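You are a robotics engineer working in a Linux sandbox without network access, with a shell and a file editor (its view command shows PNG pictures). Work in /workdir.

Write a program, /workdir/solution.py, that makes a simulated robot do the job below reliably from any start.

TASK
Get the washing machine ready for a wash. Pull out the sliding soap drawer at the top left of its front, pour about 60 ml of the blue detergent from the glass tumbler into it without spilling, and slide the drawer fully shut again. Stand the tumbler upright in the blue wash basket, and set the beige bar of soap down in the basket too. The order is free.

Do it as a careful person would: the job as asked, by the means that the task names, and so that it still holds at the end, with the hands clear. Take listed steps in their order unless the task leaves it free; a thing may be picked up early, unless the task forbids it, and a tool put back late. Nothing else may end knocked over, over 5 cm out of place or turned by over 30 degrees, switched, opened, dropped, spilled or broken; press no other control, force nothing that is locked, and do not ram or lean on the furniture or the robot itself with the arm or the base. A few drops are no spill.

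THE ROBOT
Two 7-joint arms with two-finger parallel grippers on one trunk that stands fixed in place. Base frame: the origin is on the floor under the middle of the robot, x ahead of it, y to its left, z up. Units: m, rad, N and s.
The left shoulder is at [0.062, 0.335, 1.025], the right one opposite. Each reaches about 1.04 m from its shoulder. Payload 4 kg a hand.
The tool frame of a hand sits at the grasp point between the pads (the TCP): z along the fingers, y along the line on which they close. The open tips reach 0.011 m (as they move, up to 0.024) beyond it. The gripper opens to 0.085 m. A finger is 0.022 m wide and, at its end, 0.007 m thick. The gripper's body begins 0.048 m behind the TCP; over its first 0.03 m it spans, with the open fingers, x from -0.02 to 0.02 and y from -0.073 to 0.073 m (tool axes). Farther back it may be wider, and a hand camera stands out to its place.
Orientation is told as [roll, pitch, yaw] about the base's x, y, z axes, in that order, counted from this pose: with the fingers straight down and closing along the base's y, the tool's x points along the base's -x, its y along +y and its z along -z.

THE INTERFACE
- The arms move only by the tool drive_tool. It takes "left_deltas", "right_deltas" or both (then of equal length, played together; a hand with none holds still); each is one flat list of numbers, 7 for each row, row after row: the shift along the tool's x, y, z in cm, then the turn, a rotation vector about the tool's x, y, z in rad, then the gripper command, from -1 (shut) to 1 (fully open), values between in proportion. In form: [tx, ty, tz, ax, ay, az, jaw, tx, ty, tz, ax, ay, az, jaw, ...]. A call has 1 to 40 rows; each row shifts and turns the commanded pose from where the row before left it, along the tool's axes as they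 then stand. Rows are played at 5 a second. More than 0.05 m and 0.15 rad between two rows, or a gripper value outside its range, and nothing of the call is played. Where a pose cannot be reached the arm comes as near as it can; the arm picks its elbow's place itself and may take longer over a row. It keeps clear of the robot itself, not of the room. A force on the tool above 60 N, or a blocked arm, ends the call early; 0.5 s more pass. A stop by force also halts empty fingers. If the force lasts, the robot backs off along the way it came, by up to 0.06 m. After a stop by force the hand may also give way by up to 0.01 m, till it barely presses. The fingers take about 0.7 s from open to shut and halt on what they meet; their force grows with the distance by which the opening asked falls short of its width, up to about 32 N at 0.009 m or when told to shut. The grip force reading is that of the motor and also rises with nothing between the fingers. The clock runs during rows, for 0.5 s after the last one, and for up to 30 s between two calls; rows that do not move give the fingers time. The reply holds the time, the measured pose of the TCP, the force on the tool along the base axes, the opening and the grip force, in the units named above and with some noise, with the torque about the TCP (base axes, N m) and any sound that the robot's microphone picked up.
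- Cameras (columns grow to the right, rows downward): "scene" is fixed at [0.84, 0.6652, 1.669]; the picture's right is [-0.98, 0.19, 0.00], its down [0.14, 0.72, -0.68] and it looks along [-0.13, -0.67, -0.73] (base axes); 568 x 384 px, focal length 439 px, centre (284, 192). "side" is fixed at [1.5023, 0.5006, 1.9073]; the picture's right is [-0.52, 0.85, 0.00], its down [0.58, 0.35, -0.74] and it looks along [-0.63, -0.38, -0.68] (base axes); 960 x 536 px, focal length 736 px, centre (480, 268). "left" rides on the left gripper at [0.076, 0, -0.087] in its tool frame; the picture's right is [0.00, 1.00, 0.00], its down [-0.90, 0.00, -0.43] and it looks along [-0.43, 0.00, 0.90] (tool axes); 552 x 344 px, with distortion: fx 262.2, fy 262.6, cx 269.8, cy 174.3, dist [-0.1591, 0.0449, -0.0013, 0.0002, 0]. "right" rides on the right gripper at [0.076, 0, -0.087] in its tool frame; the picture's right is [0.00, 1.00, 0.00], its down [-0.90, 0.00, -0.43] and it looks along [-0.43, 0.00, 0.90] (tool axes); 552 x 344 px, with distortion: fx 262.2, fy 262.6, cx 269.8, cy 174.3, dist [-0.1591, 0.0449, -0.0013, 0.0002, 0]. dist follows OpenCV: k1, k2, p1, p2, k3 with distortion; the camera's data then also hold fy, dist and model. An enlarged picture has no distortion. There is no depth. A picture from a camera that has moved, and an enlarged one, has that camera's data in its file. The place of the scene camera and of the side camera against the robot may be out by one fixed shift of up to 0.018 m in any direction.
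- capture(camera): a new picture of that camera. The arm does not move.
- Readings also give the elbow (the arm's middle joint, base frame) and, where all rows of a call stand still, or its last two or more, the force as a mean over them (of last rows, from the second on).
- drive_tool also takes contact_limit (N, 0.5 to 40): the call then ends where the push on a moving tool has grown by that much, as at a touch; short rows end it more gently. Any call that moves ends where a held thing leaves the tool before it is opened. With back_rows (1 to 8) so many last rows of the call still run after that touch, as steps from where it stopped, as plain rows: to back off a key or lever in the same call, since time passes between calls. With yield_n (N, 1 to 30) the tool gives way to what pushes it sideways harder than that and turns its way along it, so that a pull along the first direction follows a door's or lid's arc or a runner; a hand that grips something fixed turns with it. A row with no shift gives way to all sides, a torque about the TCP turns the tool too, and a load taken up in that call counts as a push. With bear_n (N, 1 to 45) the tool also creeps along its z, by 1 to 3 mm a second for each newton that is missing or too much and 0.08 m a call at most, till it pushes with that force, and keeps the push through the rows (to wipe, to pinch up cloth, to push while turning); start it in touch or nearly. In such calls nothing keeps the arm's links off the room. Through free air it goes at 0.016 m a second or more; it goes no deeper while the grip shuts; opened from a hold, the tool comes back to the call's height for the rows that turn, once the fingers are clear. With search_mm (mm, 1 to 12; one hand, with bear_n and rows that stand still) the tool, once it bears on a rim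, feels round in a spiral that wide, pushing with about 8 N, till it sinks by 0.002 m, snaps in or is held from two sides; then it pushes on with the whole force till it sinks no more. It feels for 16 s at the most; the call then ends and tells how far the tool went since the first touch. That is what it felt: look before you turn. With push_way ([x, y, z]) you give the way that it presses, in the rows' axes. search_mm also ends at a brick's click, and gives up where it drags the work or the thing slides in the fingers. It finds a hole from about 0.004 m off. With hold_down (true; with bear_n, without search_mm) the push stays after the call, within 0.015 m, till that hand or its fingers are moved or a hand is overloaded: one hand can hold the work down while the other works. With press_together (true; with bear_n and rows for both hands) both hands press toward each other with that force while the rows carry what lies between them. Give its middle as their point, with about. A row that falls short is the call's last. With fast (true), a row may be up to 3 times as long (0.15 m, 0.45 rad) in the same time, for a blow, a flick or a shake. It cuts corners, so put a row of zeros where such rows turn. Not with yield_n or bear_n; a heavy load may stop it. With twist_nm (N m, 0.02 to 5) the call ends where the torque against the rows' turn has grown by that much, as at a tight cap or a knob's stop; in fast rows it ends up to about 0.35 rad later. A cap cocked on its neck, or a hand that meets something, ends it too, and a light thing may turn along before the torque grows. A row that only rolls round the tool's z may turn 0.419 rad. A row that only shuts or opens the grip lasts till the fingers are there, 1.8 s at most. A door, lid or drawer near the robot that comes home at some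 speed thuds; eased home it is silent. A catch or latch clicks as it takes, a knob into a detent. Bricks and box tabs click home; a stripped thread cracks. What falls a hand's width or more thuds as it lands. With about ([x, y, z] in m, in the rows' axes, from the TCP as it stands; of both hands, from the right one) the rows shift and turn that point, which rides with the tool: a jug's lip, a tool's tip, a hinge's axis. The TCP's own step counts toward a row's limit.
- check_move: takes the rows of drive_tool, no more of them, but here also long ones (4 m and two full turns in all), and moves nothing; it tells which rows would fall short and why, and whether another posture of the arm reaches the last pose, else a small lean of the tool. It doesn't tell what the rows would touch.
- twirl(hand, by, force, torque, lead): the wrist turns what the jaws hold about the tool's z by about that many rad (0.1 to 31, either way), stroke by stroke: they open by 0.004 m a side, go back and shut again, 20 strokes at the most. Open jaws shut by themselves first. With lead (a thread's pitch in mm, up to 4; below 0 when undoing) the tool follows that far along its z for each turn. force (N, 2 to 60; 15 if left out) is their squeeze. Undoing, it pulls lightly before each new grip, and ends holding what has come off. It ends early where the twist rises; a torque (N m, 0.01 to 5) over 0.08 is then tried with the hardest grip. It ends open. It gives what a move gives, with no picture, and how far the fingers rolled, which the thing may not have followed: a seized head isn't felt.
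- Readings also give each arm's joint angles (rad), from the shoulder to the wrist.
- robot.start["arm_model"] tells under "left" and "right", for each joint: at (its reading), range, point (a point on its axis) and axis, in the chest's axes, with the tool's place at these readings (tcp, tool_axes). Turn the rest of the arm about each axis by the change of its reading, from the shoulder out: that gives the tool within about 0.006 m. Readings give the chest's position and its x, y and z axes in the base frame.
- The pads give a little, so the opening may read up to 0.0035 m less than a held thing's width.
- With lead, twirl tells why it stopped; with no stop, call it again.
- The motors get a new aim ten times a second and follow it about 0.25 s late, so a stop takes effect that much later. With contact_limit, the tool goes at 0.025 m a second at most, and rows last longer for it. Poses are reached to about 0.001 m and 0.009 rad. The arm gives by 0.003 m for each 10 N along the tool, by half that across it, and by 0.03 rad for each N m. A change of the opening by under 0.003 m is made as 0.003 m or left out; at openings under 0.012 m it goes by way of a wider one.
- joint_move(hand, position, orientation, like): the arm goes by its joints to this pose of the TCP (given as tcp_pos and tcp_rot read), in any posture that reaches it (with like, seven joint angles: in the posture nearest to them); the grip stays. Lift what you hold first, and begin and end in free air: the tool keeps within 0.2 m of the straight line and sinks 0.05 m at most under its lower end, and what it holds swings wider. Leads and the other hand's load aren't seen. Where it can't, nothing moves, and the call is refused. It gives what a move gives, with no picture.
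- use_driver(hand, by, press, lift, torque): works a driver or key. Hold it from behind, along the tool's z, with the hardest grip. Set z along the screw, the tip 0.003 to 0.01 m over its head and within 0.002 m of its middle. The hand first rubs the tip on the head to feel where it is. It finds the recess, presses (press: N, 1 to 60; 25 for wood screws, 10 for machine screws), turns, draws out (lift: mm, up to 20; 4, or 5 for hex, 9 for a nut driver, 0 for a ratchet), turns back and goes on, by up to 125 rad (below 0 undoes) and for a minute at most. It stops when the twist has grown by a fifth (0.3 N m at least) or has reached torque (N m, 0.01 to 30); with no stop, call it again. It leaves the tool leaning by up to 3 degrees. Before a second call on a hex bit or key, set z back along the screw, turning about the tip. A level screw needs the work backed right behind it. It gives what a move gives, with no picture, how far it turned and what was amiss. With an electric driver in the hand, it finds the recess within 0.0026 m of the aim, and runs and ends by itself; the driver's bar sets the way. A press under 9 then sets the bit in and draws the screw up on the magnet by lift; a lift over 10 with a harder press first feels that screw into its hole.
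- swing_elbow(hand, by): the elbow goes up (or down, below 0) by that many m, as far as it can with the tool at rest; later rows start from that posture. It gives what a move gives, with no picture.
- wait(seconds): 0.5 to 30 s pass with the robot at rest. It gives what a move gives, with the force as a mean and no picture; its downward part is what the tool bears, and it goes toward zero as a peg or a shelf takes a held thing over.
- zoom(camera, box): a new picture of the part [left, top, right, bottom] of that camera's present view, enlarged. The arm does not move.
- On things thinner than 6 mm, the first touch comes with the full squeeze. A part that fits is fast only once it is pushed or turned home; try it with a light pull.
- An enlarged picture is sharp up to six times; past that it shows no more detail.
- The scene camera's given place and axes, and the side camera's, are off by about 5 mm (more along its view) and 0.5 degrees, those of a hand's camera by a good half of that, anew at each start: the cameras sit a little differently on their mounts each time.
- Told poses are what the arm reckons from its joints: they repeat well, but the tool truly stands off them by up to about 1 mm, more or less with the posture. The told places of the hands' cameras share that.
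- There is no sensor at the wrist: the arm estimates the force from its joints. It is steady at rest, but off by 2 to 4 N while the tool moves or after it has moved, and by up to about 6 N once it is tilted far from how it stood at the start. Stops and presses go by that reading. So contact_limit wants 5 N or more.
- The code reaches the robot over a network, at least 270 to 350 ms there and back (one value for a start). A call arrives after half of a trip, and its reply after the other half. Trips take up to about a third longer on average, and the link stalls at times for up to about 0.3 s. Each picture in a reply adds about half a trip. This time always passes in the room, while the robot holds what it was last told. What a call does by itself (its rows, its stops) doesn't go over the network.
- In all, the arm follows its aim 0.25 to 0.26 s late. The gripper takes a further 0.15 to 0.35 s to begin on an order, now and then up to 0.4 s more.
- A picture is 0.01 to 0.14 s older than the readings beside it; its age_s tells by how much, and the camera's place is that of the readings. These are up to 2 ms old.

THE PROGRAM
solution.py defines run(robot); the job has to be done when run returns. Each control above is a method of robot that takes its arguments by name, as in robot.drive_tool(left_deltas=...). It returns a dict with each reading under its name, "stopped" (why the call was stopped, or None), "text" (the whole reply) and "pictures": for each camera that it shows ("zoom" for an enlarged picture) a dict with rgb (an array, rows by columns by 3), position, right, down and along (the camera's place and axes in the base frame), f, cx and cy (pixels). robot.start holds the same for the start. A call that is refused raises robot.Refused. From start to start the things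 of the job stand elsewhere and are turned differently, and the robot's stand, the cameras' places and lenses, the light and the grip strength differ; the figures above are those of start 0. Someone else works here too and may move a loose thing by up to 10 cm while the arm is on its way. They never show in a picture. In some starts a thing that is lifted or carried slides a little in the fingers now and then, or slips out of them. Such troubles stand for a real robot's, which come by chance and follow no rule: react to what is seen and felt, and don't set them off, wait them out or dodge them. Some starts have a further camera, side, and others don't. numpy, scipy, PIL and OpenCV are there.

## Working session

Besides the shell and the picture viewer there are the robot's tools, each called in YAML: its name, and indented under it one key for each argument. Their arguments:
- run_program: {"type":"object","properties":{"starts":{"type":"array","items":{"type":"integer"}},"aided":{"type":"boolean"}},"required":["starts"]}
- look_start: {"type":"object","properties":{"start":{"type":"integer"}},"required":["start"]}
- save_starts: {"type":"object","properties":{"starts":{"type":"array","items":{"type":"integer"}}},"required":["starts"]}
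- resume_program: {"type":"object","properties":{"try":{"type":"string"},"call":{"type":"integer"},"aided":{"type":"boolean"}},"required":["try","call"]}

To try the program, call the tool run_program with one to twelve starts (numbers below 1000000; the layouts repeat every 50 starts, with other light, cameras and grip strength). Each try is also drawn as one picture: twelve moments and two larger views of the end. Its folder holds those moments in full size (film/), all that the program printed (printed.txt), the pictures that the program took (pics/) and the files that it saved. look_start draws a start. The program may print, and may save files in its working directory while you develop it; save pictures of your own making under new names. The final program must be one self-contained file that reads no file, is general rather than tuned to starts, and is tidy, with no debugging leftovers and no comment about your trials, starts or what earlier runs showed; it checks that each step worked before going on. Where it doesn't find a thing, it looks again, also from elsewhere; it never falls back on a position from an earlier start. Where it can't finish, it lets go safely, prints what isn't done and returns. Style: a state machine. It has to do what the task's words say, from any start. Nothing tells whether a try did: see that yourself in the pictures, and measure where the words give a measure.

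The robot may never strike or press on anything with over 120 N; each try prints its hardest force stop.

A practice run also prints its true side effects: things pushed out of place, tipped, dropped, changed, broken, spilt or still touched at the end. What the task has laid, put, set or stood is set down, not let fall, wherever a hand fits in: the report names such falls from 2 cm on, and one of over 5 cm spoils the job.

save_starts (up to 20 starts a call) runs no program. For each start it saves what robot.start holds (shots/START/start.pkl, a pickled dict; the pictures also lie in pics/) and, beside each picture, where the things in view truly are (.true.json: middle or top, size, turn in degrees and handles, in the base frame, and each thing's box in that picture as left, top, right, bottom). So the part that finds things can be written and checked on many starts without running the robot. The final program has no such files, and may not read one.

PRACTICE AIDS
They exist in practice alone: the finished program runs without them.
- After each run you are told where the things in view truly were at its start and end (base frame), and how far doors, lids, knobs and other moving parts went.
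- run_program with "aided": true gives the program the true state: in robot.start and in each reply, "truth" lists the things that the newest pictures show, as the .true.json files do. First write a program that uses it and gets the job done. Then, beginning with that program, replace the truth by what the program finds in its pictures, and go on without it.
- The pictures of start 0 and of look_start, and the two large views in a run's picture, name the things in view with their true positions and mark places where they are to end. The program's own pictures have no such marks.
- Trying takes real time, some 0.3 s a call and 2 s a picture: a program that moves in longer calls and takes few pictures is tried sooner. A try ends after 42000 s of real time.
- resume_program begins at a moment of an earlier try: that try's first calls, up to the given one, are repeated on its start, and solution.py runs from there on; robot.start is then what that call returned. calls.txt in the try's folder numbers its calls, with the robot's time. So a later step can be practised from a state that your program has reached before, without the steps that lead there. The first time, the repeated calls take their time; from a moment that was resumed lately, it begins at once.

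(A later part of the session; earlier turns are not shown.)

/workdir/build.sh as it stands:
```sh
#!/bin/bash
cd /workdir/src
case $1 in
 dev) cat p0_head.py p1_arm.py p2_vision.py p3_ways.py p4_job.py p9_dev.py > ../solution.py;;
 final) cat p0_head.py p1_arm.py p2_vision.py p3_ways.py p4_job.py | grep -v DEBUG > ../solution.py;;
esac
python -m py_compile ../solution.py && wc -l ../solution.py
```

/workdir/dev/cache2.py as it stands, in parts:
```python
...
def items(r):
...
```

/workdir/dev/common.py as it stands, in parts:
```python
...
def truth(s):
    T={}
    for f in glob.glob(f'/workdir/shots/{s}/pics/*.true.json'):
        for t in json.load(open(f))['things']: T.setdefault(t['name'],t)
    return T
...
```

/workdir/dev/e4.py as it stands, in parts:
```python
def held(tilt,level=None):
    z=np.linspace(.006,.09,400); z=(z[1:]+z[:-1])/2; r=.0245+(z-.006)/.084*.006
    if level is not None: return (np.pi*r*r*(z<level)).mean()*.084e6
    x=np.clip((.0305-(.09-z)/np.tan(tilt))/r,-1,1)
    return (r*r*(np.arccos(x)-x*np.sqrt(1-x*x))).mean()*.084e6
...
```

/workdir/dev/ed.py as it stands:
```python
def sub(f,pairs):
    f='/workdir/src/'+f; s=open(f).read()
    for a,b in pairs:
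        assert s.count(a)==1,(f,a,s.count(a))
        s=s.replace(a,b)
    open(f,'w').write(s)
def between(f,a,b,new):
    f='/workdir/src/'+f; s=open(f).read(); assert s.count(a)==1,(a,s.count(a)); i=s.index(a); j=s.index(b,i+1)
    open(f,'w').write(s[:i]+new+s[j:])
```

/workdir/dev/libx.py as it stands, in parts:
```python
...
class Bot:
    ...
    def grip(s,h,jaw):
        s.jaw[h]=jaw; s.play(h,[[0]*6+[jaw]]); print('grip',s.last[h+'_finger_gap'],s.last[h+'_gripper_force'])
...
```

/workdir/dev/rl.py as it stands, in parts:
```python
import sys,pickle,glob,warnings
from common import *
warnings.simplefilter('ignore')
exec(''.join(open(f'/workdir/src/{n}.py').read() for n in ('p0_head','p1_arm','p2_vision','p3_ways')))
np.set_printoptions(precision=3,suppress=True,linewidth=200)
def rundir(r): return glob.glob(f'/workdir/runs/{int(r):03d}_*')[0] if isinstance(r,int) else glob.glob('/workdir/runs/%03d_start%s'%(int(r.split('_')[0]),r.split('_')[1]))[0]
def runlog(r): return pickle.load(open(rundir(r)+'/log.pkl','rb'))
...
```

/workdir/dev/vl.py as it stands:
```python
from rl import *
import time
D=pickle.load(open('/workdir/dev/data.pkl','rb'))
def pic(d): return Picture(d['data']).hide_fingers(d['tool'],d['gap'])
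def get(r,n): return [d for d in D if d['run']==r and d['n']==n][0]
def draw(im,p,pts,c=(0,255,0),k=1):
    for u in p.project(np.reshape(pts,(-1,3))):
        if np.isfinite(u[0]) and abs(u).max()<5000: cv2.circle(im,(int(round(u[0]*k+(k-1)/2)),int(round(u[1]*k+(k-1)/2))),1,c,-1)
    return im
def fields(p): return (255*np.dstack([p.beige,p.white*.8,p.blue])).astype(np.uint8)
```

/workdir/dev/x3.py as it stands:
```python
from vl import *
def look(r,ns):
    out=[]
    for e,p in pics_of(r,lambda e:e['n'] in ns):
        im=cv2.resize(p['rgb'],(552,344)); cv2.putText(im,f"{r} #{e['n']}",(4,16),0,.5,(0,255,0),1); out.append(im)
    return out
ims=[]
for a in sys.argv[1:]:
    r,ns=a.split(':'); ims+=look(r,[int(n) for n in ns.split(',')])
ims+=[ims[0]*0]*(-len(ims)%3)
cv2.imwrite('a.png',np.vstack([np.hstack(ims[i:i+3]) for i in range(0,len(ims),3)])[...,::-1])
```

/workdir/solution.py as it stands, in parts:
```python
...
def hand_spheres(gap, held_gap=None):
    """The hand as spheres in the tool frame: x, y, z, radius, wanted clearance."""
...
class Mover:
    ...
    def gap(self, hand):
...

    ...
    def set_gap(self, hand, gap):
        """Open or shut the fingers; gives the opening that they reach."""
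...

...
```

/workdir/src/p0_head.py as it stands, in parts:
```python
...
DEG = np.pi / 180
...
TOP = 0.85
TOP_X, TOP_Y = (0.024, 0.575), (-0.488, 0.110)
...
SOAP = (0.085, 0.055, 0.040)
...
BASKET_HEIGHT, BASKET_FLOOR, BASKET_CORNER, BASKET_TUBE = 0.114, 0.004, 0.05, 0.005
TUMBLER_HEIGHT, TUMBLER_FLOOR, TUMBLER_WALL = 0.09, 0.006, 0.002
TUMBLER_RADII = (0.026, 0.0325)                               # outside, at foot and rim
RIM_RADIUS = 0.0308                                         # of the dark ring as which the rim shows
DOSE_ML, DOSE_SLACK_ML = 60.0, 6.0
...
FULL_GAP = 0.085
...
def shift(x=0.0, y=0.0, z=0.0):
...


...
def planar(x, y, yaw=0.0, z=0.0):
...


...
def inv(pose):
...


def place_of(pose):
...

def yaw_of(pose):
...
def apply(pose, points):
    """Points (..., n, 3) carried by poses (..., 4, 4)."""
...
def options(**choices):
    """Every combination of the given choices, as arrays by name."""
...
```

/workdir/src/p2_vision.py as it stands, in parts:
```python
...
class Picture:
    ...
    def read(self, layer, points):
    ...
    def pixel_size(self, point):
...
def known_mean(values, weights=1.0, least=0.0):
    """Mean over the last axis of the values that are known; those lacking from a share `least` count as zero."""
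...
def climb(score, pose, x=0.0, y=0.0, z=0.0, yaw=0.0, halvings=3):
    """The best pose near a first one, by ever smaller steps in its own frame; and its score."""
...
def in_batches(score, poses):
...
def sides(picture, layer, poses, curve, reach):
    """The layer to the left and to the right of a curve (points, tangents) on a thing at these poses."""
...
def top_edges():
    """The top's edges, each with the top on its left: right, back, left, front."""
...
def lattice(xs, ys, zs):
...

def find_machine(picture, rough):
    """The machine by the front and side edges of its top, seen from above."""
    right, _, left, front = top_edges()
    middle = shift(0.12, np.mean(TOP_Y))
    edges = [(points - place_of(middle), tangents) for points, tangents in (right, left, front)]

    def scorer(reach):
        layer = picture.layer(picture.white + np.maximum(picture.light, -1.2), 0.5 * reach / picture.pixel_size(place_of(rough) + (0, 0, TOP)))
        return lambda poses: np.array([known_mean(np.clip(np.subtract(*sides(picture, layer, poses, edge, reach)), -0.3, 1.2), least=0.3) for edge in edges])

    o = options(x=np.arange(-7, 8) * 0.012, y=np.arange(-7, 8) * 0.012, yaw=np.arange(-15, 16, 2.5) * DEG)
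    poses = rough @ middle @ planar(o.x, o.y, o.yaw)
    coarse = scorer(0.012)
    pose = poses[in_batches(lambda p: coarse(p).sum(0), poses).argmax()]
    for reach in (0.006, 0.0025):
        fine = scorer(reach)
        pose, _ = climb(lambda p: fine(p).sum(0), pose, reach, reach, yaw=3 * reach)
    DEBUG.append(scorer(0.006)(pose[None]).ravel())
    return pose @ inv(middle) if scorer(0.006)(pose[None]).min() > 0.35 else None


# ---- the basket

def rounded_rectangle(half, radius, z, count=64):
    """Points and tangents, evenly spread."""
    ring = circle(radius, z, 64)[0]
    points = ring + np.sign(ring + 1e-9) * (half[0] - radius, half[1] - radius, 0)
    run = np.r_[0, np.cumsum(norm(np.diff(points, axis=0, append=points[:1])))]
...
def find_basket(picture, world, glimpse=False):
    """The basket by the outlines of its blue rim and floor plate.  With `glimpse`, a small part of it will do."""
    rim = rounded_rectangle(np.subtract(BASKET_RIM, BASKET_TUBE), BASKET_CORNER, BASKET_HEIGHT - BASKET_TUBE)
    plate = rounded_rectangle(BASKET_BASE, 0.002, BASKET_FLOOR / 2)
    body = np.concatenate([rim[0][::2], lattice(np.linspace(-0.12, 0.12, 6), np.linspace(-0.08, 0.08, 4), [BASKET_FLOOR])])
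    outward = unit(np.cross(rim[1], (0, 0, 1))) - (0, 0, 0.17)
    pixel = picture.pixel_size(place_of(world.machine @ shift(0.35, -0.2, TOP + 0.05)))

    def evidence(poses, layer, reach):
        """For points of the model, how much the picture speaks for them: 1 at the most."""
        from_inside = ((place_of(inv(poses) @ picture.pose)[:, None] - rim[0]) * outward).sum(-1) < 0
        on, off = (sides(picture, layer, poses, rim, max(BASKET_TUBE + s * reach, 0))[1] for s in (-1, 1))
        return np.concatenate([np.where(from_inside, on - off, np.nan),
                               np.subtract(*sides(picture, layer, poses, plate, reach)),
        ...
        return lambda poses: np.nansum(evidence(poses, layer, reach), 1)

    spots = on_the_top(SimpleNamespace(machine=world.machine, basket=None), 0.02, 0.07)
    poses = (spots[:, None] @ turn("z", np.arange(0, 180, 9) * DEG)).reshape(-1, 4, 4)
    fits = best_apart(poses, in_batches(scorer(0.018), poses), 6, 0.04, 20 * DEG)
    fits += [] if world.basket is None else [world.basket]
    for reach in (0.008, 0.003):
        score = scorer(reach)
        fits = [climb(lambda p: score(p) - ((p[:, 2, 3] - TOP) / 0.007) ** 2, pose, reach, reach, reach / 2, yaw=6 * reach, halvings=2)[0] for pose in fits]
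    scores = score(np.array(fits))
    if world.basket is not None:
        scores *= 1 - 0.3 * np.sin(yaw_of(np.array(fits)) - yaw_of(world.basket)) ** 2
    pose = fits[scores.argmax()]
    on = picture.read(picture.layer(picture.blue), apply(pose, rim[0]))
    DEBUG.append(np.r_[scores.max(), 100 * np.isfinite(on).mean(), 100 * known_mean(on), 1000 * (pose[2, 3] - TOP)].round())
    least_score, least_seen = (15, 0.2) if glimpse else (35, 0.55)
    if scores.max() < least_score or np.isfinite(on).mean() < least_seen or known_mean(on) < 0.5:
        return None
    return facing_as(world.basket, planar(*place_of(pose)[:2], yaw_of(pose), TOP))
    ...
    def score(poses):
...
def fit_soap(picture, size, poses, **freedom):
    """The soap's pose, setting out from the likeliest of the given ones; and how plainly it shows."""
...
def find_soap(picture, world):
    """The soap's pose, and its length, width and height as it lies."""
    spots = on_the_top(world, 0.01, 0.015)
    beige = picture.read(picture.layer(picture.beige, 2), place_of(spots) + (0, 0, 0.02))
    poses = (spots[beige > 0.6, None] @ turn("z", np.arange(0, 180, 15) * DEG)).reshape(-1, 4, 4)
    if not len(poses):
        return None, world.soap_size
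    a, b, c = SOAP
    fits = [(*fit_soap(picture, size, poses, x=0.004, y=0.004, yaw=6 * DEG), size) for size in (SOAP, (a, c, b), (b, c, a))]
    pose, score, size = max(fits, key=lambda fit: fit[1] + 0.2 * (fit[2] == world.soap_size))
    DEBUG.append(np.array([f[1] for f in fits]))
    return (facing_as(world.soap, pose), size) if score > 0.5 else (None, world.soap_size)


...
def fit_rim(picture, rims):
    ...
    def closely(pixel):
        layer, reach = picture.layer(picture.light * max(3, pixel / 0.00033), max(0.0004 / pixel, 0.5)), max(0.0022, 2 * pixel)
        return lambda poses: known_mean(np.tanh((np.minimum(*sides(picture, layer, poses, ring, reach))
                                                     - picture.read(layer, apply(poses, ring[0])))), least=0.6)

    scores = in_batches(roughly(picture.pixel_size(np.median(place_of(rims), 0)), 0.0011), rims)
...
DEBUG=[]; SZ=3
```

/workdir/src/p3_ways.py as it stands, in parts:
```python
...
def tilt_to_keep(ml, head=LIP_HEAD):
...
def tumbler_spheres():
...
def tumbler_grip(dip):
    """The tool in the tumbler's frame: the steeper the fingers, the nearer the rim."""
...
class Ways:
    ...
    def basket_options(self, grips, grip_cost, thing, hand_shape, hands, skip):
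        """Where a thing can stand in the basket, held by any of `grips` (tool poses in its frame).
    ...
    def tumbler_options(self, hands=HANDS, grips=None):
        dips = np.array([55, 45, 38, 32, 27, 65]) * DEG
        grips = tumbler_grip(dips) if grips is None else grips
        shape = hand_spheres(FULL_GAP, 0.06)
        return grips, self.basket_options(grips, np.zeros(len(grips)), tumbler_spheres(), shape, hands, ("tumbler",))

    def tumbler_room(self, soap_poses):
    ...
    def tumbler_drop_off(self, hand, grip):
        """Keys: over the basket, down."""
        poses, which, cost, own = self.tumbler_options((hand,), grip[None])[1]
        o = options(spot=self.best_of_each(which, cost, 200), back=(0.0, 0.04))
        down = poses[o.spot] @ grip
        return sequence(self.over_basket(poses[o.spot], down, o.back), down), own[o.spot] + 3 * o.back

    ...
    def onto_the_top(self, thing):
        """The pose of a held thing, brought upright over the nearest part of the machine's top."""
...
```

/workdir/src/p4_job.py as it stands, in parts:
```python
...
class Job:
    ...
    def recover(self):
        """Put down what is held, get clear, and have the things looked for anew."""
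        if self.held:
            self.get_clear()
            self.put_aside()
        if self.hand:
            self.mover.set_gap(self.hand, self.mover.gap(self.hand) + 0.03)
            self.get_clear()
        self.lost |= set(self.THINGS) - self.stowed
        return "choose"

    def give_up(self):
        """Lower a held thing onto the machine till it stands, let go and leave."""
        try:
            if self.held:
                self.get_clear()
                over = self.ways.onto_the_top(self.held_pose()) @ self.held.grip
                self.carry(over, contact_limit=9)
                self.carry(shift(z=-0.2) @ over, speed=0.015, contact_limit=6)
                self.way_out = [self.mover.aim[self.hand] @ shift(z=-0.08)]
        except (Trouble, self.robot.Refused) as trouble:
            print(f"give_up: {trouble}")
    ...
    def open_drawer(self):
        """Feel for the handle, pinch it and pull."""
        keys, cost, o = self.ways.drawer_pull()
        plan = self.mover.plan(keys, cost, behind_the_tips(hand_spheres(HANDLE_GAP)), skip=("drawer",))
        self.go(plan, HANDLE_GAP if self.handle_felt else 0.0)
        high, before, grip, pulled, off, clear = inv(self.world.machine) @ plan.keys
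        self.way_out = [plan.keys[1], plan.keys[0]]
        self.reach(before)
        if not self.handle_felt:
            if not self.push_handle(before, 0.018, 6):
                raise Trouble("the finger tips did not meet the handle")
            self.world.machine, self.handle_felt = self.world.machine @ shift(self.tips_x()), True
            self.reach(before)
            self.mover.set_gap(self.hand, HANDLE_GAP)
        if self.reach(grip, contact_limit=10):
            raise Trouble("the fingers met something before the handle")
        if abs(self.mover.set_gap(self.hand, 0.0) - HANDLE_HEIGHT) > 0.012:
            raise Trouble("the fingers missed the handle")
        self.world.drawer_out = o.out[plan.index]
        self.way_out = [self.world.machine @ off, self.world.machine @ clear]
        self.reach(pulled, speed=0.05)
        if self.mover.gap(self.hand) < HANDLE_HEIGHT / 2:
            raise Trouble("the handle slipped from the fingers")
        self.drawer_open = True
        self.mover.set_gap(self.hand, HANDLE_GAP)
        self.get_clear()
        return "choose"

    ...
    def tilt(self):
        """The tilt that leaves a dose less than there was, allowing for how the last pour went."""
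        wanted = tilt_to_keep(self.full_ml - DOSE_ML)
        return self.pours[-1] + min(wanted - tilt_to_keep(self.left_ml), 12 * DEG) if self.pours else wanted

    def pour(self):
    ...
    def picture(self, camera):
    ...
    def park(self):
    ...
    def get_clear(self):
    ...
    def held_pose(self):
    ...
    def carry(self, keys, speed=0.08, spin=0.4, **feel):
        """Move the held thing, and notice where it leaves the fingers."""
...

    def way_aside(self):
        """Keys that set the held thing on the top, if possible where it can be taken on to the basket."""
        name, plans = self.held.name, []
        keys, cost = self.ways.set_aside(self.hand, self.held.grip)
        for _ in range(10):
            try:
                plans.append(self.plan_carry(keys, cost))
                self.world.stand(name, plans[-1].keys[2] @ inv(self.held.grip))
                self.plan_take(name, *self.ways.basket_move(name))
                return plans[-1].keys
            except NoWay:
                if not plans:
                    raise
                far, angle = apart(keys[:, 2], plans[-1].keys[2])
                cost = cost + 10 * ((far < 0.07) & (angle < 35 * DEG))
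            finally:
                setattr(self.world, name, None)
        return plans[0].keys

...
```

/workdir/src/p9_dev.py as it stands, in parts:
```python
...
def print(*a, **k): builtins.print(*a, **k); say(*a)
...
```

View /workdir/dev/a.png

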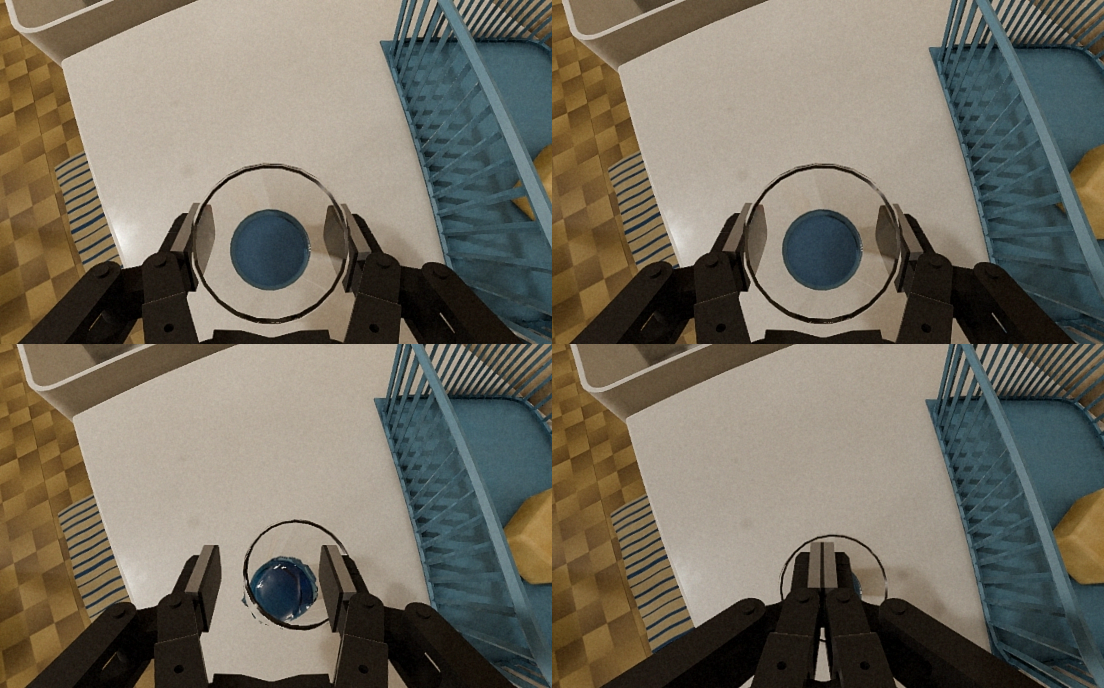

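```bash
cd /workdir; sed -n 1,45p runs/016_start58/detail.txt | cut -c1-130; grep -h "find_machine " runs/01[56]_*/detail.txt | cut -c1-90
```

```text
== #0 t=0 wall=0 survey
   #0 find_machine_roughly [0.783 0.213] -48.0 [4.62 3.3 ]
   plan left cost 0.5 hd 108 dip 70
   plan right cost 0.3 hd 8 dip 70
   #6 find_machine_roughly [0.783 0.212] -48.0 [8.13 4.77]
== #6 t=20 wall=44 measure_machine
   plan left cost 2.6 hd 15 dip 60
   #10 find_machine None [0.1  1.2  0.95]
   plan left cost 4.3 hd -15 dip 60
   #12 find_machine None [1.2  0.16 0.84]
   plan left cost 9.3 hd 0 dip 70
   #14 find_machine None [0.16 1.2  0.95]
   plan right cost 12.2 hd 60 dip 73
   #21 find_machine None [0.98 0.   0.84]
measure_machine: the edges of the machine's top are not to be seen
== #21 t=52 wall=106 recover
== #22 t=54 wall=109 survey
   #22 find_machine_roughly [0.775 0.214] -47.3 [11.49  5.41]
   #24 find_machine_roughly [0.779 0.215] -47.6 [14.85  7.72]
== #24 t=54 wall=122 measure_machine
   plan left cost 13.7 hd 15 dip 60
   #31 find_machine None [0.3  1.2  0.98]
   plan right cost 16.0 hd 60 dip 73
   #38 find_machine None [1.03 0.   0.82]
   plan left cost 19.9 hd 0 dip 70
   #45 find_machine None [0.19 1.2  0.95]
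   plan left cost 22.4 hd -15 dip 60
   #47 find_machine None [1.2  0.03 0.87]
measure_machine: the edges of the machine's top are not to be seen
== #47 t=109 wall=225 recover
== #48 t=111 wall=228 survey
   #48 find_machine_roughly [0.777 0.215] -47.6 [17.85  8.43]
   #50 find_machine_roughly [0.778 0.215] -47.6 [20.33 10.38]
== #50 t=111 wall=246 measure_machine
   plan left cost 25.7 hd -15 dip 60
   #52 find_machine None [0.03 1.2  0.99]
   plan right cost 25.7 hd 75 dip 53
   #59 find_machine [0.763 0.219] -45.0 [0.81 1.2  0.86]
== #59 t=137 wall=289 find_things
   #60 basket [ 0.818 -0.238] 77 moved 0 [60. 67. 93.  2.]
   #60 soap [ 0.565 -0.107] 126 moved 0 [0.78 0.57 0.52]
   #60 tumbler [0.849 0.121] 0 moved 0 [0.48 0.1  1.37]
== #60 t=137 wall=293 take_for_basket
   plan right cost 0.3 hd -9 dip 55
   #62 soap [ 0.575 -0.112] 126 moved 11 [0.83 0.48 0.51]
   #10 find_machine [0.803 0.174] -45.1 [1.2  1.09 0.91]
   #10 find_machine [0.801 0.169] -44.9 [1.18 1.2  0.78]
   #10 find_machine [0.495 0.194] 0.1 [1.12 1.12 0.88]
   #11 find_machine [ 0.685 -0.445] -89.8 [1.16 1.2  0.83]
   #7 find_machine [0.395 0.683] -0.0 [0.82 1.2  0.89]
   #11 find_machine [0.764 0.21 ] -44.3 [1.2  0.98 0.82]
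   #9 find_machine [0.54  0.141] -0.0 [1.2  1.2  0.84]
   #10 find_machine [0.763 0.214] -44.7 [1.2  1.2  0.75]
   #10 find_machine None [0.1  1.2  0.95]
   #12 find_machine None [1.2  0.16 0.84]
   #14 find_machine None [0.16 1.2  0.95]
   #21 find_machine None [0.98 0.   0.84]
   #31 find_machine None [0.3  1.2  0.98]
   #38 find_machine None [1.03 0.   0.82]
   #45 find_machine None [0.19 1.2  0.95]
   #47 find_machine None [1.2  0.03 0.87]
   #52 find_machine None [0.03 1.2  0.99]
   #59 find_machine [0.763 0.219] -45.0 [0.81 1.2  0.86]
   #10 find_machine [0.76 0.21] -44.8 [1.18 1.2  0.86]
   #10 find_machine [0.768 0.208] -45.8 [1.04 1.2  0.81]
   #11 find_machine [ 0.69  -0.393] -89.9 [1.18 0.97 0.88]
   #10 find_machine [0.496 0.19 ] -0.1 [1.08 1.2  0.85]
   #10 find_machine [0.838 0.211] -45.5 [0.93 1.2  0.77]
```

```bash
cd /workdir; sed -n '/take_to_pour/,/shut_drawer/p' runs/016_start56/detail.txt | cut -c1-120 | head -70; grep -n -B3 -A8 "REFUSED" runs/016_start62/detail.txt | cut -c1-220
```

```text
== #59 t=150 wall=373 take_to_pour
   plan left cost 0.3 hd 15 dip 20
   #64 tumbler [0.844 0.091] 0 moved 2 [ 0.62  0.   -2.87]
   #64 basket [ 0.835 -0.323] 51 moved 7 [50. 64. 88. -5.]
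   #65 tumbler [0.844 0.091] 0 moved 0 [ 0.62  0.   -2.75]
117 ml in the tumbler, 0 ml poured
   #68 tumbler [0.844 0.09 ] 0 moved 1 [ 0.57  0.   -2.75]
   #70 tumbler [0.844 0.09 ] 0 moved 0 [ 0.59  0.   -2.75]
   #73 in hand [-2.  1.  1.] [0.63 0.  ] gap 0.0596 F 38
   #75 in hand [0. 0. 0.] [0.64 0.  ] gap 0.0596 F 39
   #77 in hand [0. 0. 0.] [0.64 0.  ] gap 0.0596 F 38
== #77 t=179 wall=451 pour
   plan left cost 0.0 hd 15 dip 56
   #79 in hand [ 1. -0. -1.] [0.58 0.  ] gap 0.0596 F 39
   #81 in hand [1. 0. 0.] [0.7 0. ] gap 0.0596 F 38
   #83 in hand [ 2. -0.  1.] [0.66 0.  ] gap 0.0592 F 38
   #85 in hand [ 2. -0.  0.] [0.7 0. ] gap 0.0592 F 37
   #88 in hand [ 3. -0.  1.] [0.67 0.  ] gap 0.0584 F 34
== #91 t=224 wall=1184 gauge
   #92 in hand [ 1. -0.  7.] [0.61 0.  ] gap 0.0584 F 33
   plan left cost 0.4 hd 0 dip 20
   plan right cost 0.2 hd 45 dip 38
   #94 in hand [ 1.  0. -3.] [0.37 0.  ] gap 0.0575 F 31
   #96 t=240 stop: stopped in row 19 (left hand): the force on the tool changed by as muc F=[1.2, 1.6, 1.9]
   #99 tumbler [ 0.722 -0.025] 0 moved 2 [ 0.71  0.   -2.75]
66 ml in the tumbler, 51 ml poured
== #100 t=243 wall=1261 take_to_pour
   plan left cost 0.2 hd 0 dip 20
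   #103 tumbler [ 0.722 -0.025] 0 moved 0 [ 0.69  0.   -2.75]
   #103 basket [ 0.833 -0.32 ] 50 moved 5 [ 55. 100.  86.  -4.]
   #105 tumbler [ 0.723 -0.027] 0 moved 2 [ 0.55  0.02 -3.37]
   #107 tumbler [ 0.721 -0.025] 0 moved 2 [ 0.51  0.   -1.25]
   #110 in hand [-3.  0.  3.] [0.52 0.  ] gap 0.0573 F 38
   #112 in hand [ 1. -0. -2.] [0.42 0.  ] gap 0.0573 F 38
   #114 in hand [-10.   1.  -5.] [0.33 0.2 ] gap 0.0584 F 37
   #115 t=270 stop: stopped in row 9 (left hand): the force on the tool changed by as much F=[0.8, 2.3, 1.9]
take_to_pour: the tumbler has slid in the fingers
== #116 t=272 wall=1363 recover
== #118 t=276 wall=1376 find_things
   #119 basket [ 0.833 -0.316] 51 moved 8 [45. 97. 85. -2.]
   #119 tumbler [ 0.708 -0.019] 0 moved 9 [ 0.7   0.01 -2.  ]
== #119 t=276 wall=1379 take_to_pour
   plan left cost 0.3 hd 0 dip 20
   #121 tumbler [ 0.708 -0.019] 0 moved 1 [ 0.69  0.   -3.  ]
   #121 basket [ 0.832 -0.321] 50 moved 8 [ 54. 100.  83.  -4.]
   #123 tumbler [ 0.71  -0.021] 0 moved 3 [ 0.58  0.   -4.75]
   #125 tumbler [ 0.708 -0.02 ] 0 moved 2 [ 0.54  0.   -2.88]
   #128 in hand [-2. -0.  1.] [0.58 0.  ] gap 0.0596 F 39
   #130 in hand [-0.  0.  0.] [0.45 0.  ] gap 0.0596 F 38
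   #132 in hand [-1.  0.  0.] [0.42 0.  ] gap 0.0596 F 38
== #132 t=297 wall=1448 pour
   plan left cost 0.0 hd 14 dip 56
   #134 in hand [ 0.  0. -0.] [0.6 0. ] gap 0.0596 F 38
   #136 in hand [1. 0. 0.] [0.68 0.  ] gap 0.0596 F 38
   #138 in hand [ 1.  0. -0.] [0.54 0.  ] gap 0.0596 F 38
   #140 in hand [0. 0. 0.] [0.5 0. ] gap 0.0596 F 39
   #143 in hand [ 1. -0. -0.] [0.66 0.  ] gap 0.0596 F 38
== #146 t=340 wall=2114 gauge
   #147 in hand [ 0.  0. -1.] [0.62 0.  ] gap 0.0596 F 38
   plan left cost 0.4 hd 0 dip 20
   plan right cost 0.2 hd 45 dip 38
   #149 in hand [2. 0. 1.] [0.49 0.  ] gap 0.0584 F 34
   #154 tumbler [ 0.724 -0.028] 0 moved 1 [ 0.74  0.01 -2.  ]
51 ml in the tumbler, 66 ml poured
== #155 t=358 wall=2180 shut_drawer
79-46 ml in the tumbler, 60 ml poured
80-== #119 t=279 wall=1298 shut_drawer
81-   plan left cost 0.1 hd 0 dip -0
82:   REFUSED joint_move it found no way there; nothing moved
83-shut_drawer: a move by the joints was refused (it found no way there; nothing moved)
84-== #120 t=284 wall=1309 recover
85-== #121 t=286 wall=1313 find_things
86-   #122 basket [ 0.802 -0.284] 128 moved 10 [ 55. 100.  72.  -3.]
87-   #122 tumbler [ 0.725 -0.028] 0 moved 3 [ 0.49  0.   -0.62]
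88-== #122 t=286 wall=1317 shut_drawer
89-   plan left cost 0.1 hd 0 dip -0
90-   #127 t=310 stop: stopped in row 18 (left hand): the force on the tool changed by as muc F=[-4.5, -5.5, 2.4]
```

```bash
cd /workdir/dev; python x3.py 16_58:10,12,14,21,52,59 && echo ok
```

```text
ok
```

View /workdir/dev/a.png

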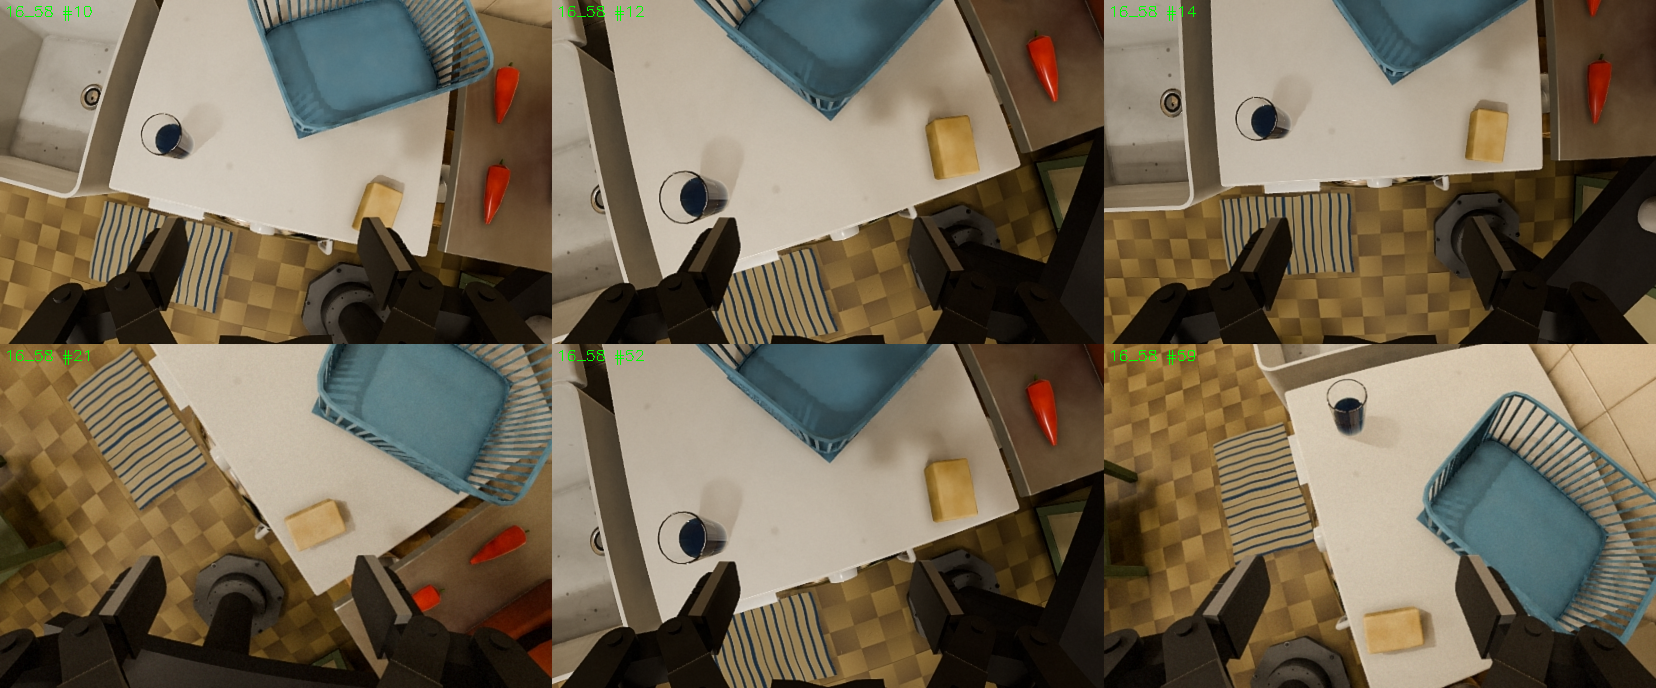

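```bash
cd /workdir/dev; cat ed.py; cat vl.py | head -40; cat v2.py; cat mk.sh
```

```text
def sub(f,pairs):
    f='/workdir/src/'+f; s=open(f).read()
    for a,b in pairs:
        assert s.count(a)==1,(f,a,s.count(a))
        s=s.replace(a,b)
    open(f,'w').write(s)
def between(f,a,b,new):
    f='/workdir/src/'+f; s=open(f).read(); assert s.count(a)==1,(a,s.count(a)); i=s.index(a); j=s.index(b,i+1)
    open(f,'w').write(s[:i]+new+s[j:])
from rl import *
import time
D=pickle.load(open('/workdir/dev/data.pkl','rb'))
def pic(d): return Picture(d['data']).hide_fingers(d['tool'],d['gap'])
def get(r,n): return [d for d in D if d['run']==r and d['n']==n][0]
def draw(im,p,pts,c=(0,255,0),k=1):
    for u in p.project(np.reshape(pts,(-1,3))):
        if np.isfinite(u[0]) and abs(u).max()<5000: cv2.circle(im,(int(round(u[0]*k+(k-1)/2)),int(round(u[1]*k+(k-1)/2))),1,c,-1)
    return im
def fields(p): return (255*np.dstack([p.beige,p.white*.8,p.blue])).astype(np.uint8)
from vl import *
import os
what=sys.argv[1]; rng=np.random.default_rng(0); runs=sys.argv[2:]
def world(d,known=True):
    w=World(); T=d['true']; w.machine=T['machine']; w.basket=T['basket']
    if known: w.soap=T['soap']; w.tumbler=shift(*place_of(T['tumbler']))
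    return w
N={'basket':'wash basket','soap':'laundry soap','tumbler':'detergent tumbler'}
if __name__=='__main__':
  for d in D:
    if d['call']=='zoom' or runs and d['run'] not in runs: continue
    p=pic(d); T=d['true']; w=world(d,not os.environ.get('U')); t=time.time(); DEBUG.clear()
    if what=='machine':
        if d['state']!='survey' and d['n']>9: continue
        m=find_machine(p,T['machine']@planar(*rng.uniform(-.04,.04,2),rng.uniform(-.1,.1)))
    elif what=='basket':
        
        vis=np.isfinite(p.read(p.layer(p.light),apply(T['basket'],rounded_rectangle(BASKET_RIM,.05,.11)[0]))).mean()
        if vis<.3 or d['state']=='take_tumbler_to_pour' and d['run']!='12_1' or d['state']=='pour': continue
        if d['held']: p.hide(apply(d['tool']@inv(d['held']['grip']),tumbler_outline() if d['held']['name']=='tumbler' else lattice((-.043,.043),(-.028,.028),(0,.04))))
        w.basket=None if os.environ.get('U') else T['basket']@planar(.005,-.005,.03); m=find_basket(p,w)
    elif what=='soap':
        if d['held'] and d['held']['name']=='soap': continue
        m=find_soap(p,w)[0]
    else:
        if d['held'] and d['held']['name']=='tumbler': continue
        m=find_tumbler(p,w,lambda p,x:p)
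    if what in('soap','tumbler'):
        pts=apply(T[what],tumbler_outline()[24:] if what=='tumbler' else lattice((-.04,0,.04),(-.027,.027),(0,.04))); vis=np.isfinite(p.read(p.layer(p.light),pts)).mean()
        dented=what=='soap' and d['run'] in('12_1','12_7','12_48') and d['n']>24
        if dented: continue
        if vis<.7:
            if m is None and DEBUG: print('NONE',DEBUG[-1][0].round(2))
            if m is None or apart(m,T[what])[0]<.02: continue
            print('FALSE',end=' ')
    s=f"{d['run']} {d['n']} {d['state'][-5:]} {DEBUG[-1].round(2) if DEBUG else ''}"
    if m is None: print(s,None); continue
    e=inv(T[what])@m; print(s,(place_of(e)[:2]*1000).round().astype(int),'' if what=='tumbler' else round(wrap(2*yaw_of(e))/2/DEG))
#!/bin/bash
a=("$@"); n=$((${#a[@]}/2))
OMP_NUM_THREADS=1 timeout 560 python mock.py ${a[@]:0:$n} > p1.txt 2>&1 &  OMP_NUM_THREADS=1 timeout 560 python mock.py ${a[@]:$n} > p2.txt 2>&1; wait; cat p1.txt p2.txt | grep -v "ml in the tumbler\|released .* -\?[0-3] mm" | cut -c1-200
```

```bash
cd /workdir/dev; cat common.py | head -50; cat > m1.py <<'E'
from ed import *
between('p2_vision.py','def find_machine(picture, rough):','# ---- the basket','''def find_machine(picture, rough):
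    """The machine by the front and side edges of its top, seen from above by a camera of inexact height."""
    right, _, left, front = top_edges()
    middle = shift(0.12, np.mean(TOP_Y))
    edges = [(points - place_of(middle), tangents) for points, tangents in (right, left, front)]
    pixel = picture.pixel_size(place_of(rough) + (0, 0, TOP))

    def scorer(reach):
        layer = picture.layer(picture.white + np.maximum(picture.light, -1.2), 0.5 * reach / pixel)
        return lambda poses: np.array([
            known_mean(np.clip(np.subtract(*sides(picture, layer, poses, edge, reach)), -0.3, 1.2), least=0.3)
            for edge in edges])

    o = options(x=np.arange(-7, 8) * 0.012, y=np.arange(-7, 8) * 0.012, yaw=np.arange(-15, 16, 2.5) * DEG)
    poses = rough @ middle @ planar(o.x, o.y, o.yaw)
    coarse = scorer(0.012)
    pose = poses[in_batches(lambda p: coarse(p).sum(0), poses).argmax()]
    for reach in (0.012, 0.006, 0.0025):
        fine = scorer(reach)
        pose, _ = climb(lambda p: fine(p).sum(0) - (p[:, 2, 3] / 0.04) ** 2, pose, reach, reach, reach, 3 * reach)
    DEBUG.append(np.r_[scorer(0.006)(pose[None]).ravel(), 1000 * pose[2, 3]])
    if scorer(0.006)(pose[None]).min() < 0.35:
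        return None
    return shift(z=-pose[2, 3]) @ pose @ inv(middle)


''')
E
python m1.py
```

```text
import pickle, json, glob, numpy as np, cv2
def load(s): return pickle.load(open(f'/workdir/shots/{s}/start.pkl','rb'))
def truth(s):
    T={}
    for f in glob.glob(f'/workdir/shots/{s}/pics/*.true.json'):
        for t in json.load(open(f))['things']: T.setdefault(t['name'],t)
    return T
def sheet(ims,cols,path,labels=None,scale=1.0):
    ims=[cv2.resize(i,None,fx=scale,fy=scale,interpolation=cv2.INTER_AREA if scale<1 else cv2.INTER_CUBIC) if scale!=1 else i.copy() for i in ims]
    h=max(i.shape[0] for i in ims); w=max(i.shape[1] for i in ims)
    rows=(len(ims)+cols-1)//cols
    S=np.zeros((rows*h,cols*w,3),np.uint8)
    for k,i in enumerate(ims):
        if i.ndim==2: i=np.dstack([i]*3)
        i=np.ascontiguousarray(i)
        if labels: cv2.putText(i,str(labels[k]),(3,16),cv2.FONT_HERSHEY_SIMPLEX,0.55,(255,255,0),2)
        S[k//cols*h:k//cols*h+i.shape[0],k%cols*w:k%cols*w+i.shape[1]]=i
    cv2.imwrite(path,S[...,::-1])
```

```bash
cd /workdir/dev; cat > m2.py <<'E'
from vl import *
import os
def true_machine(s):
    T=truth(s%50); d=np.array(T['washing machine soap drawer']['middle']); 
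    return T
T=truth(8); print({k:{a:b for a,b in v.items() if a in('middle','turn','handles')} for k,v in T.items() if 'drawer' in k})
E
python m2.py; sed -n 1,30p cache2.py | cut -c1-220
```

```text
{'washing machine soap drawer': {'handles': [[0.765, 0.211, 0.751]]}}
"""Adds pictures of unaided runs to data.pkl; the 'truth' is the program's own last estimate before each pick-up."""
from rl import *
from cache import tool_of
def items(r):
    L=runlog(r); log=L['log']; P={e['n']:p for e,p in pics_of(r)}; out=[]; cur={k:log[-1]['world'][k] for k in('machine','basket','soap','tumbler')}; true={}; blank={k:False for k in cur}
    for e in log[::-1]:
        for k in('soap','tumbler'):
            if e['held'] and e['held']['name']==k: blank[k]=True
            elif blank[k] and e['world'][k] is not None: cur[k]=e['world'][k]; blank[k]=False
        true[e['n']]=dict(cur)
    for e in log:
        if e['n'] in P and e['kw']['camera'] in HANDS:
            h=e['kw']['camera']; tool=tool_of(e['reading'],h); key=(e['call'],tuple(tool[:3].round(2).ravel()))
            if key in [o['key'] for o in out[-6:]]: continue
            out.append(dict(key=key,run=r,n=e['n'],call=e['call'],state=e['state'],stack=e['stack'],hand=h,tool=tool,gap=e['reading'][h+'_finger_gap'],held=e['held'],world=e['world'],data=P[e['n']],true=true[e['n']]))
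    return out
D=pickle.load(open('data.pkl','rb'))
for r in sys.argv[1:]:
    it=items(r); print(r,len(it)); D=[d for d in D if d['run']!=r]+it
pickle.dump(D,open('data.pkl','wb'))
```

```bash
cd /workdir/dev; python cache2.py 16_51 16_56 16_58 16_60 16_62 16_69 16_71 16_87 | tr '\n' ' '; cat > m2.py <<'E'
from vl import *
rng=np.random.default_rng(0)
for d in D:
    if d['state']!='measure_machine' or d['call']!='capture': continue
    s=int(d['run'].split('_')[1]); T=truth(s%50); h=np.array(T['washing machine soap drawer']['handles'][0])
    m=find_machine(pic(d),d['world']['machine'])
    print(d['run'],d['n'],DEBUG[-1].round(2),None if m is None else ((place_of(inv(m)@shift(*h))[:2]*1000).round(),round(yaw_of(m)/DEG,1)))
E
python m2.py
```

```text
16_51 34 16_56 59 16_58 42 16_60 78 16_62 46 16_69 40 16_71 62 16_87 33 15_50 10 [ 1.18  1.09  0.9  -2.94] (array([-3., -3.]), np.float64(-45.2))
15_53 10 [ 1.18  1.2   0.79 -3.12] (array([-5.,  1.]), np.float64(-45.2))
15_55 10 [1.12 1.12 0.9  1.  ] (array([-3., -5.]), np.float64(-0.1))
15_64 11 [1.18 1.2  0.84 2.81] (array([-4.,  5.]), np.float64(-89.9))
15_81 7 [ 1.2   1.2   0.85 -5.31] (array([-3.,  4.]), np.float64(-0.1))
15_98 11 [ 1.2   1.02  0.75 -0.19] (array([-3., -3.]), np.float64(-45.0))
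16_51 9 [ 1.2   1.2   0.84 -0.19] (array([ 2., -1.]), np.float64(-0.0))
16_56 10 [ 1.2   1.2   0.75 -2.44] (array([ 3., -1.]), np.float64(-44.8))
16_58 10 [ 0.97  1.2   0.86 -7.  ] (array([2., 6.]), np.float64(-44.3))
16_58 12 [ 1.2   1.2   0.99 -8.25] (array([2., 3.]), np.float64(-44.5))
16_58 14 [ 1.2   1.2   0.88 -6.38] (array([4., 4.]), np.float64(-44.5))
16_58 21 [1.07 0.   0.83 6.94] None
16_58 31 [ 1.14  1.2   0.91 -8.81] (array([1., 5.]), np.float64(-45.0))
16_58 38 [1.07 0.   0.83 6.12] None
16_58 45 [ 1.2   1.2   0.89 -6.69] (array([3., 4.]), np.float64(-44.6))
16_58 59 [0.73 1.2  0.89 2.75] (array([ 8., -2.]), np.float64(-44.4))
16_60 10 [ 1.19  1.2   0.87 -4.5 ] (array([3., 3.]), np.float64(-44.9))
16_62 10 [ 1.15  1.2   0.85 -4.31] (array([-2.,  1.]), np.float64(-45.0))
16_69 11 [1.18 0.97 0.88 0.25] (array([-1., -0.]), np.float64(-89.9))
16_71 10 [ 1.09  1.2   0.87 -5.25] (array([-3.,  1.]), np.float64(0.0))
16_87 10 [0.93 1.2  0.78 0.75] (array([-2., -2.]), np.float64(-45.5))
```

```bash
cd /workdir/dev; cat > m3.py <<'E'
from ed import *
sub('p3_ways.py',[
('''        dips = np.array([55, 45, 38, 32, 27, 65]) * DEG
        grips = tumbler_grip(dips) if grips is None else grips
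        shape = hand_spheres(FULL_GAP, 0.06)
        return grips, self.basket_options(grips, np.zeros(len(grips)), tumbler_spheres(), shape, hands, ("tumbler",))
''','''        """The grips, and where they can stand the tumbler in the basket.  One far under the rim holds best."""
        grips = tumbler_grip(np.array([27, 32, 38, 45, 55, 65]) * DEG) if grips is None else grips
        cost = 25 * (grips[:, 2, 3] - grips[:, 2, 3].min())
        shape = hand_spheres(FULL_GAP, 0.06)
        return grips, self.basket_options(grips, cost, tumbler_spheres(), shape, hands, ("tumbler",))
'''),
('''        poses, which, cost, own = self.tumbler_options((hand,), grip[None])[1]''','''        poses, which, cost, own = self.tumbler_options((hand,), grip[None])[1]'''),
])
sub('p4_job.py',[
('''        """The tilt that leaves a dose less than there was, allowing for how the last pour went."""
        wanted = tilt_to_keep(self.full_ml - DOSE_ML)
        return self.pours[-1] + min(wanted - tilt_to_keep(self.left_ml), 12 * DEG) if self.pours else wanted
''','''        """The tilt that leaves a dose less than there was; more, step by step, where pours fall short."""
        lag = np.clip(self.pours[-1] - tilt_to_keep(self.left_ml), 0, 15 * DEG) if self.pours else 0.0
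        return tilt_to_keep(self.full_ml - DOSE_ML) + lag * (1 - 0.5 ** len(self.pours))
'''),
('''        try:
            if self.held:
                self.get_clear()
                over = self.ways.onto_the_top(self.held_pose()) @ self.held.grip
                self.carry(over, contact_limit=9)
                self.carry(shift(z=-0.2) @ over, speed=0.015, contact_limit=6)
                self.way_out = [self.mover.aim[self.hand] @ shift(z=-0.08)]
        except (Trouble, self.robot.Refused) as trouble:
            print(f"give_up: {trouble}")
        try:
            if self.hand:
                self.held = None
                self.mover.set_gap(self.hand, FULL_GAP)
                self.get_clear()
                self.park()
        except (Trouble, self.robot.Refused) as trouble:
            print(f"give_up: {trouble}")
        return "end"
''','''        for step in (self.lower_till_it_stands, self.let_go, self.park):
            try:
                step()
            except (Trouble, self.robot.Refused) as trouble:
                print(f"give_up: {trouble}")
        return "end"
'''),
('''        if self.hand:
            self.mover.set_gap(self.hand, self.mover.gap(self.hand) + 0.03)
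            self.get_clear()
        self.lost |=''','''        self.let_go()
        self.lost |='''),
('''    def way_aside(self):''','''    def lower_till_it_stands(self):
        """Bring a held thing down on the machine by feel alone."""
        if self.held:
            self.get_clear()
            over = self.ways.onto_the_top(self.held_pose()) @ self.held.grip
            self.carry(over, contact_limit=9)
            self.carry(shift(z=-0.2) @ over, speed=0.015, contact_limit=6)
            self.way_out = [self.mover.aim[self.hand] @ shift(z=-0.08)]

    def let_go(self):
        if self.hand:
            self.held = None
            self.mover.set_gap(self.hand, self.mover.gap(self.hand) + 0.03)
            self.get_clear()

    def way_aside(self):'''),
])
sub('p0_head.py',[
('TUMBLER_RADII = (0.026, 0.0325)                               # outside','TUMBLER_RADII = (0.026, 0.0325)                             # outside'),
])
sub('p2_vision.py',[
('''    body = np.concatenate([rim[0][::2], lattice(np.linspace(-0.12, 0.12, 6), np.linspace(-0.08, 0.08, 4), [BASKET_FLOOR])])
''','''    floor = lattice(np.linspace(-0.12, 0.12, 6), np.linspace(-0.08, 0.08, 4), [BASKET_FLOOR])
    body = np.concatenate([rim[0][::2], floor])
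'''),
('''        fits = [climb(lambda p: score(p) - ((p[:, 2, 3] - TOP) / 0.007) ** 2, pose, reach, reach, reach / 2, yaw=6 * reach, halvings=2)[0] for pose in fits]
''','''        fits = [climb(lambda p: score(p) - ((p[:, 2, 3] - TOP) / 0.007) ** 2, pose,
                      reach, reach, reach / 2, yaw=6 * reach, halvings=2)[0] for pose in fits]
'''),
('''    fits = [(*fit_soap(picture, size, poses, x=0.004, y=0.004, yaw=6 * DEG), size) for size in (SOAP, (a, c, b), (b, c, a))]
''','''    fits = [(*fit_soap(picture, size, poses, x=0.004, y=0.004, yaw=6 * DEG), size)
            for size in ((a, b, c), (a, c, b), (b, c, a))]
'''),
('''        layer, reach = picture.layer(picture.light * max(3, pixel / 0.00033), max(0.0004 / pixel, 0.5)), max(0.0022, 2 * pixel)
        return lambda poses: known_mean(np.tanh((np.minimum(*sides(picture, layer, poses, ring, reach))
                                                     - picture.read(layer, apply(poses, ring[0])))), least=0.6)
''','''        layer = picture.layer(picture.light * max(3, pixel / 0.00033), max(0.0004 / pixel, 0.5))
        reach = max(0.0022, 2 * pixel)
        return lambda poses: known_mean(np.tanh(np.minimum(*sides(picture, layer, poses, ring, reach))
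                                                - picture.read(layer, apply(poses, ring[0]))), least=0.6)
'''),
])
E
python m3.py; cd ..; ./build.sh final; awk 'length>120{print NR": "length}' solution.py; python -m pyflakes solution.py 2>&1 | head; tail -5 solution.py; grep -n "DEBUG\|SZ" solution.py; ./build.sh dev; cd dev; ./mk.sh 0 2:move 3:slip 4:slide 6:nearer 8:giveup
```

```text
1952 ../solution.py
python3.13: No module named pyflakes
        self.get_clear()


def run(robot):
    Job(robot).run()
2033 ../solution.py
== 0
  calls 95 ml 50 drawer 0.000 in True True 5s
== 2:move
  ! moved basket
  calls 101 ml 50 drawer 0.000 in True True 9s
== 3:slip
  ! slip tumbler 0.023
  released tumbler 23 mm up
take_to_pour: the tumbler has slipped from the fingers
  calls 113 ml 50 drawer 0.000 in True True 7s
== 4:slide
  ! slide tumbler 0.023
take_to_pour: the tumbler has slid in the fingers
  calls 113 ml 50 drawer 0.000 in True True 8s
== 6:nearer
  calls 123 ml 50 drawer 0.000 in True True 13s
== 8:giveup
stow: x
recover: x
recover: x
recover: x
recover: x
recover: x
recover: x
recover: x
recover: x
Not done: the soap is not in the basket
Not done: the dose of detergent is not in the drawer
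Not done: the tumbler does not stand in the basket
  calls 29 ml 110 drawer 0.000 in False False 3s
```

```bash
cd /workdir/dev; ./mk.sh $(seq 0 49) | grep -v "^==" | awk '{ $2=""; $NF=""; print }' | sort | uniq -c | sort -rn | head -20; cd ..; ./build.sh final >/dev/null; python - <<'E'
import ast,re,collections
s=open('/workdir/solution.py').read(); t=ast.parse(s)
words=collections.Counter(re.findall(r'[A-Za-z_]\w*',s))
for n in ast.walk(t):
    if isinstance(n,(ast.FunctionDef,ast.ClassDef)) and words[n.name]<2: print('unused def',n.name)
    if isinstance(n,ast.FunctionDef):
        loads={x.id for x in ast.walk(n) if isinstance(x,ast.Name) and isinstance(x.ctx,ast.Load)}
        for a in n.args.args:
            if a.arg not in loads and a.arg!='self': print('unused arg',n.name,a.arg)
        for x in ast.walk(n):
            if isinstance(x,ast.Name) and isinstance(x.ctx,ast.Store) and x.id not in loads and x.id!='_': print('unused var',n.name,x.id)
    if isinstance(n,ast.Attribute) and isinstance(n.ctx,ast.Store) and words[n.attr]<2: print('unused attr',n.attr)
for n in t.body:
    if isinstance(n,ast.Assign):
        for x in ast.walk(n):
            if isinstance(x,ast.Name) and isinstance(x.ctx,ast.Store) and words[x.id]<2: print('unused const',x.id)
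E
```

```text
     50 calls  ml 50 drawer 0.000 in True True 
      2 released  10 mm 
unused var open_drawer high
```

```bash
cd /workdir; sed -i 's/        high, before, grip, pulled, off, clear = inv(self.world.machine) @ plan.keys/        before, grip, pulled, off, clear = inv(self.world.machine) @ plan.keys[1:]/' src/p4_job.py; ./build.sh dev; cd dev; ./mk.sh 0 7
```

```text
2033 ../solution.py
== 0
  calls 95 ml 50 drawer 0.000 in True True 5s
== 7
  calls 107 ml 50 drawer 0.000 in True True 11s
```

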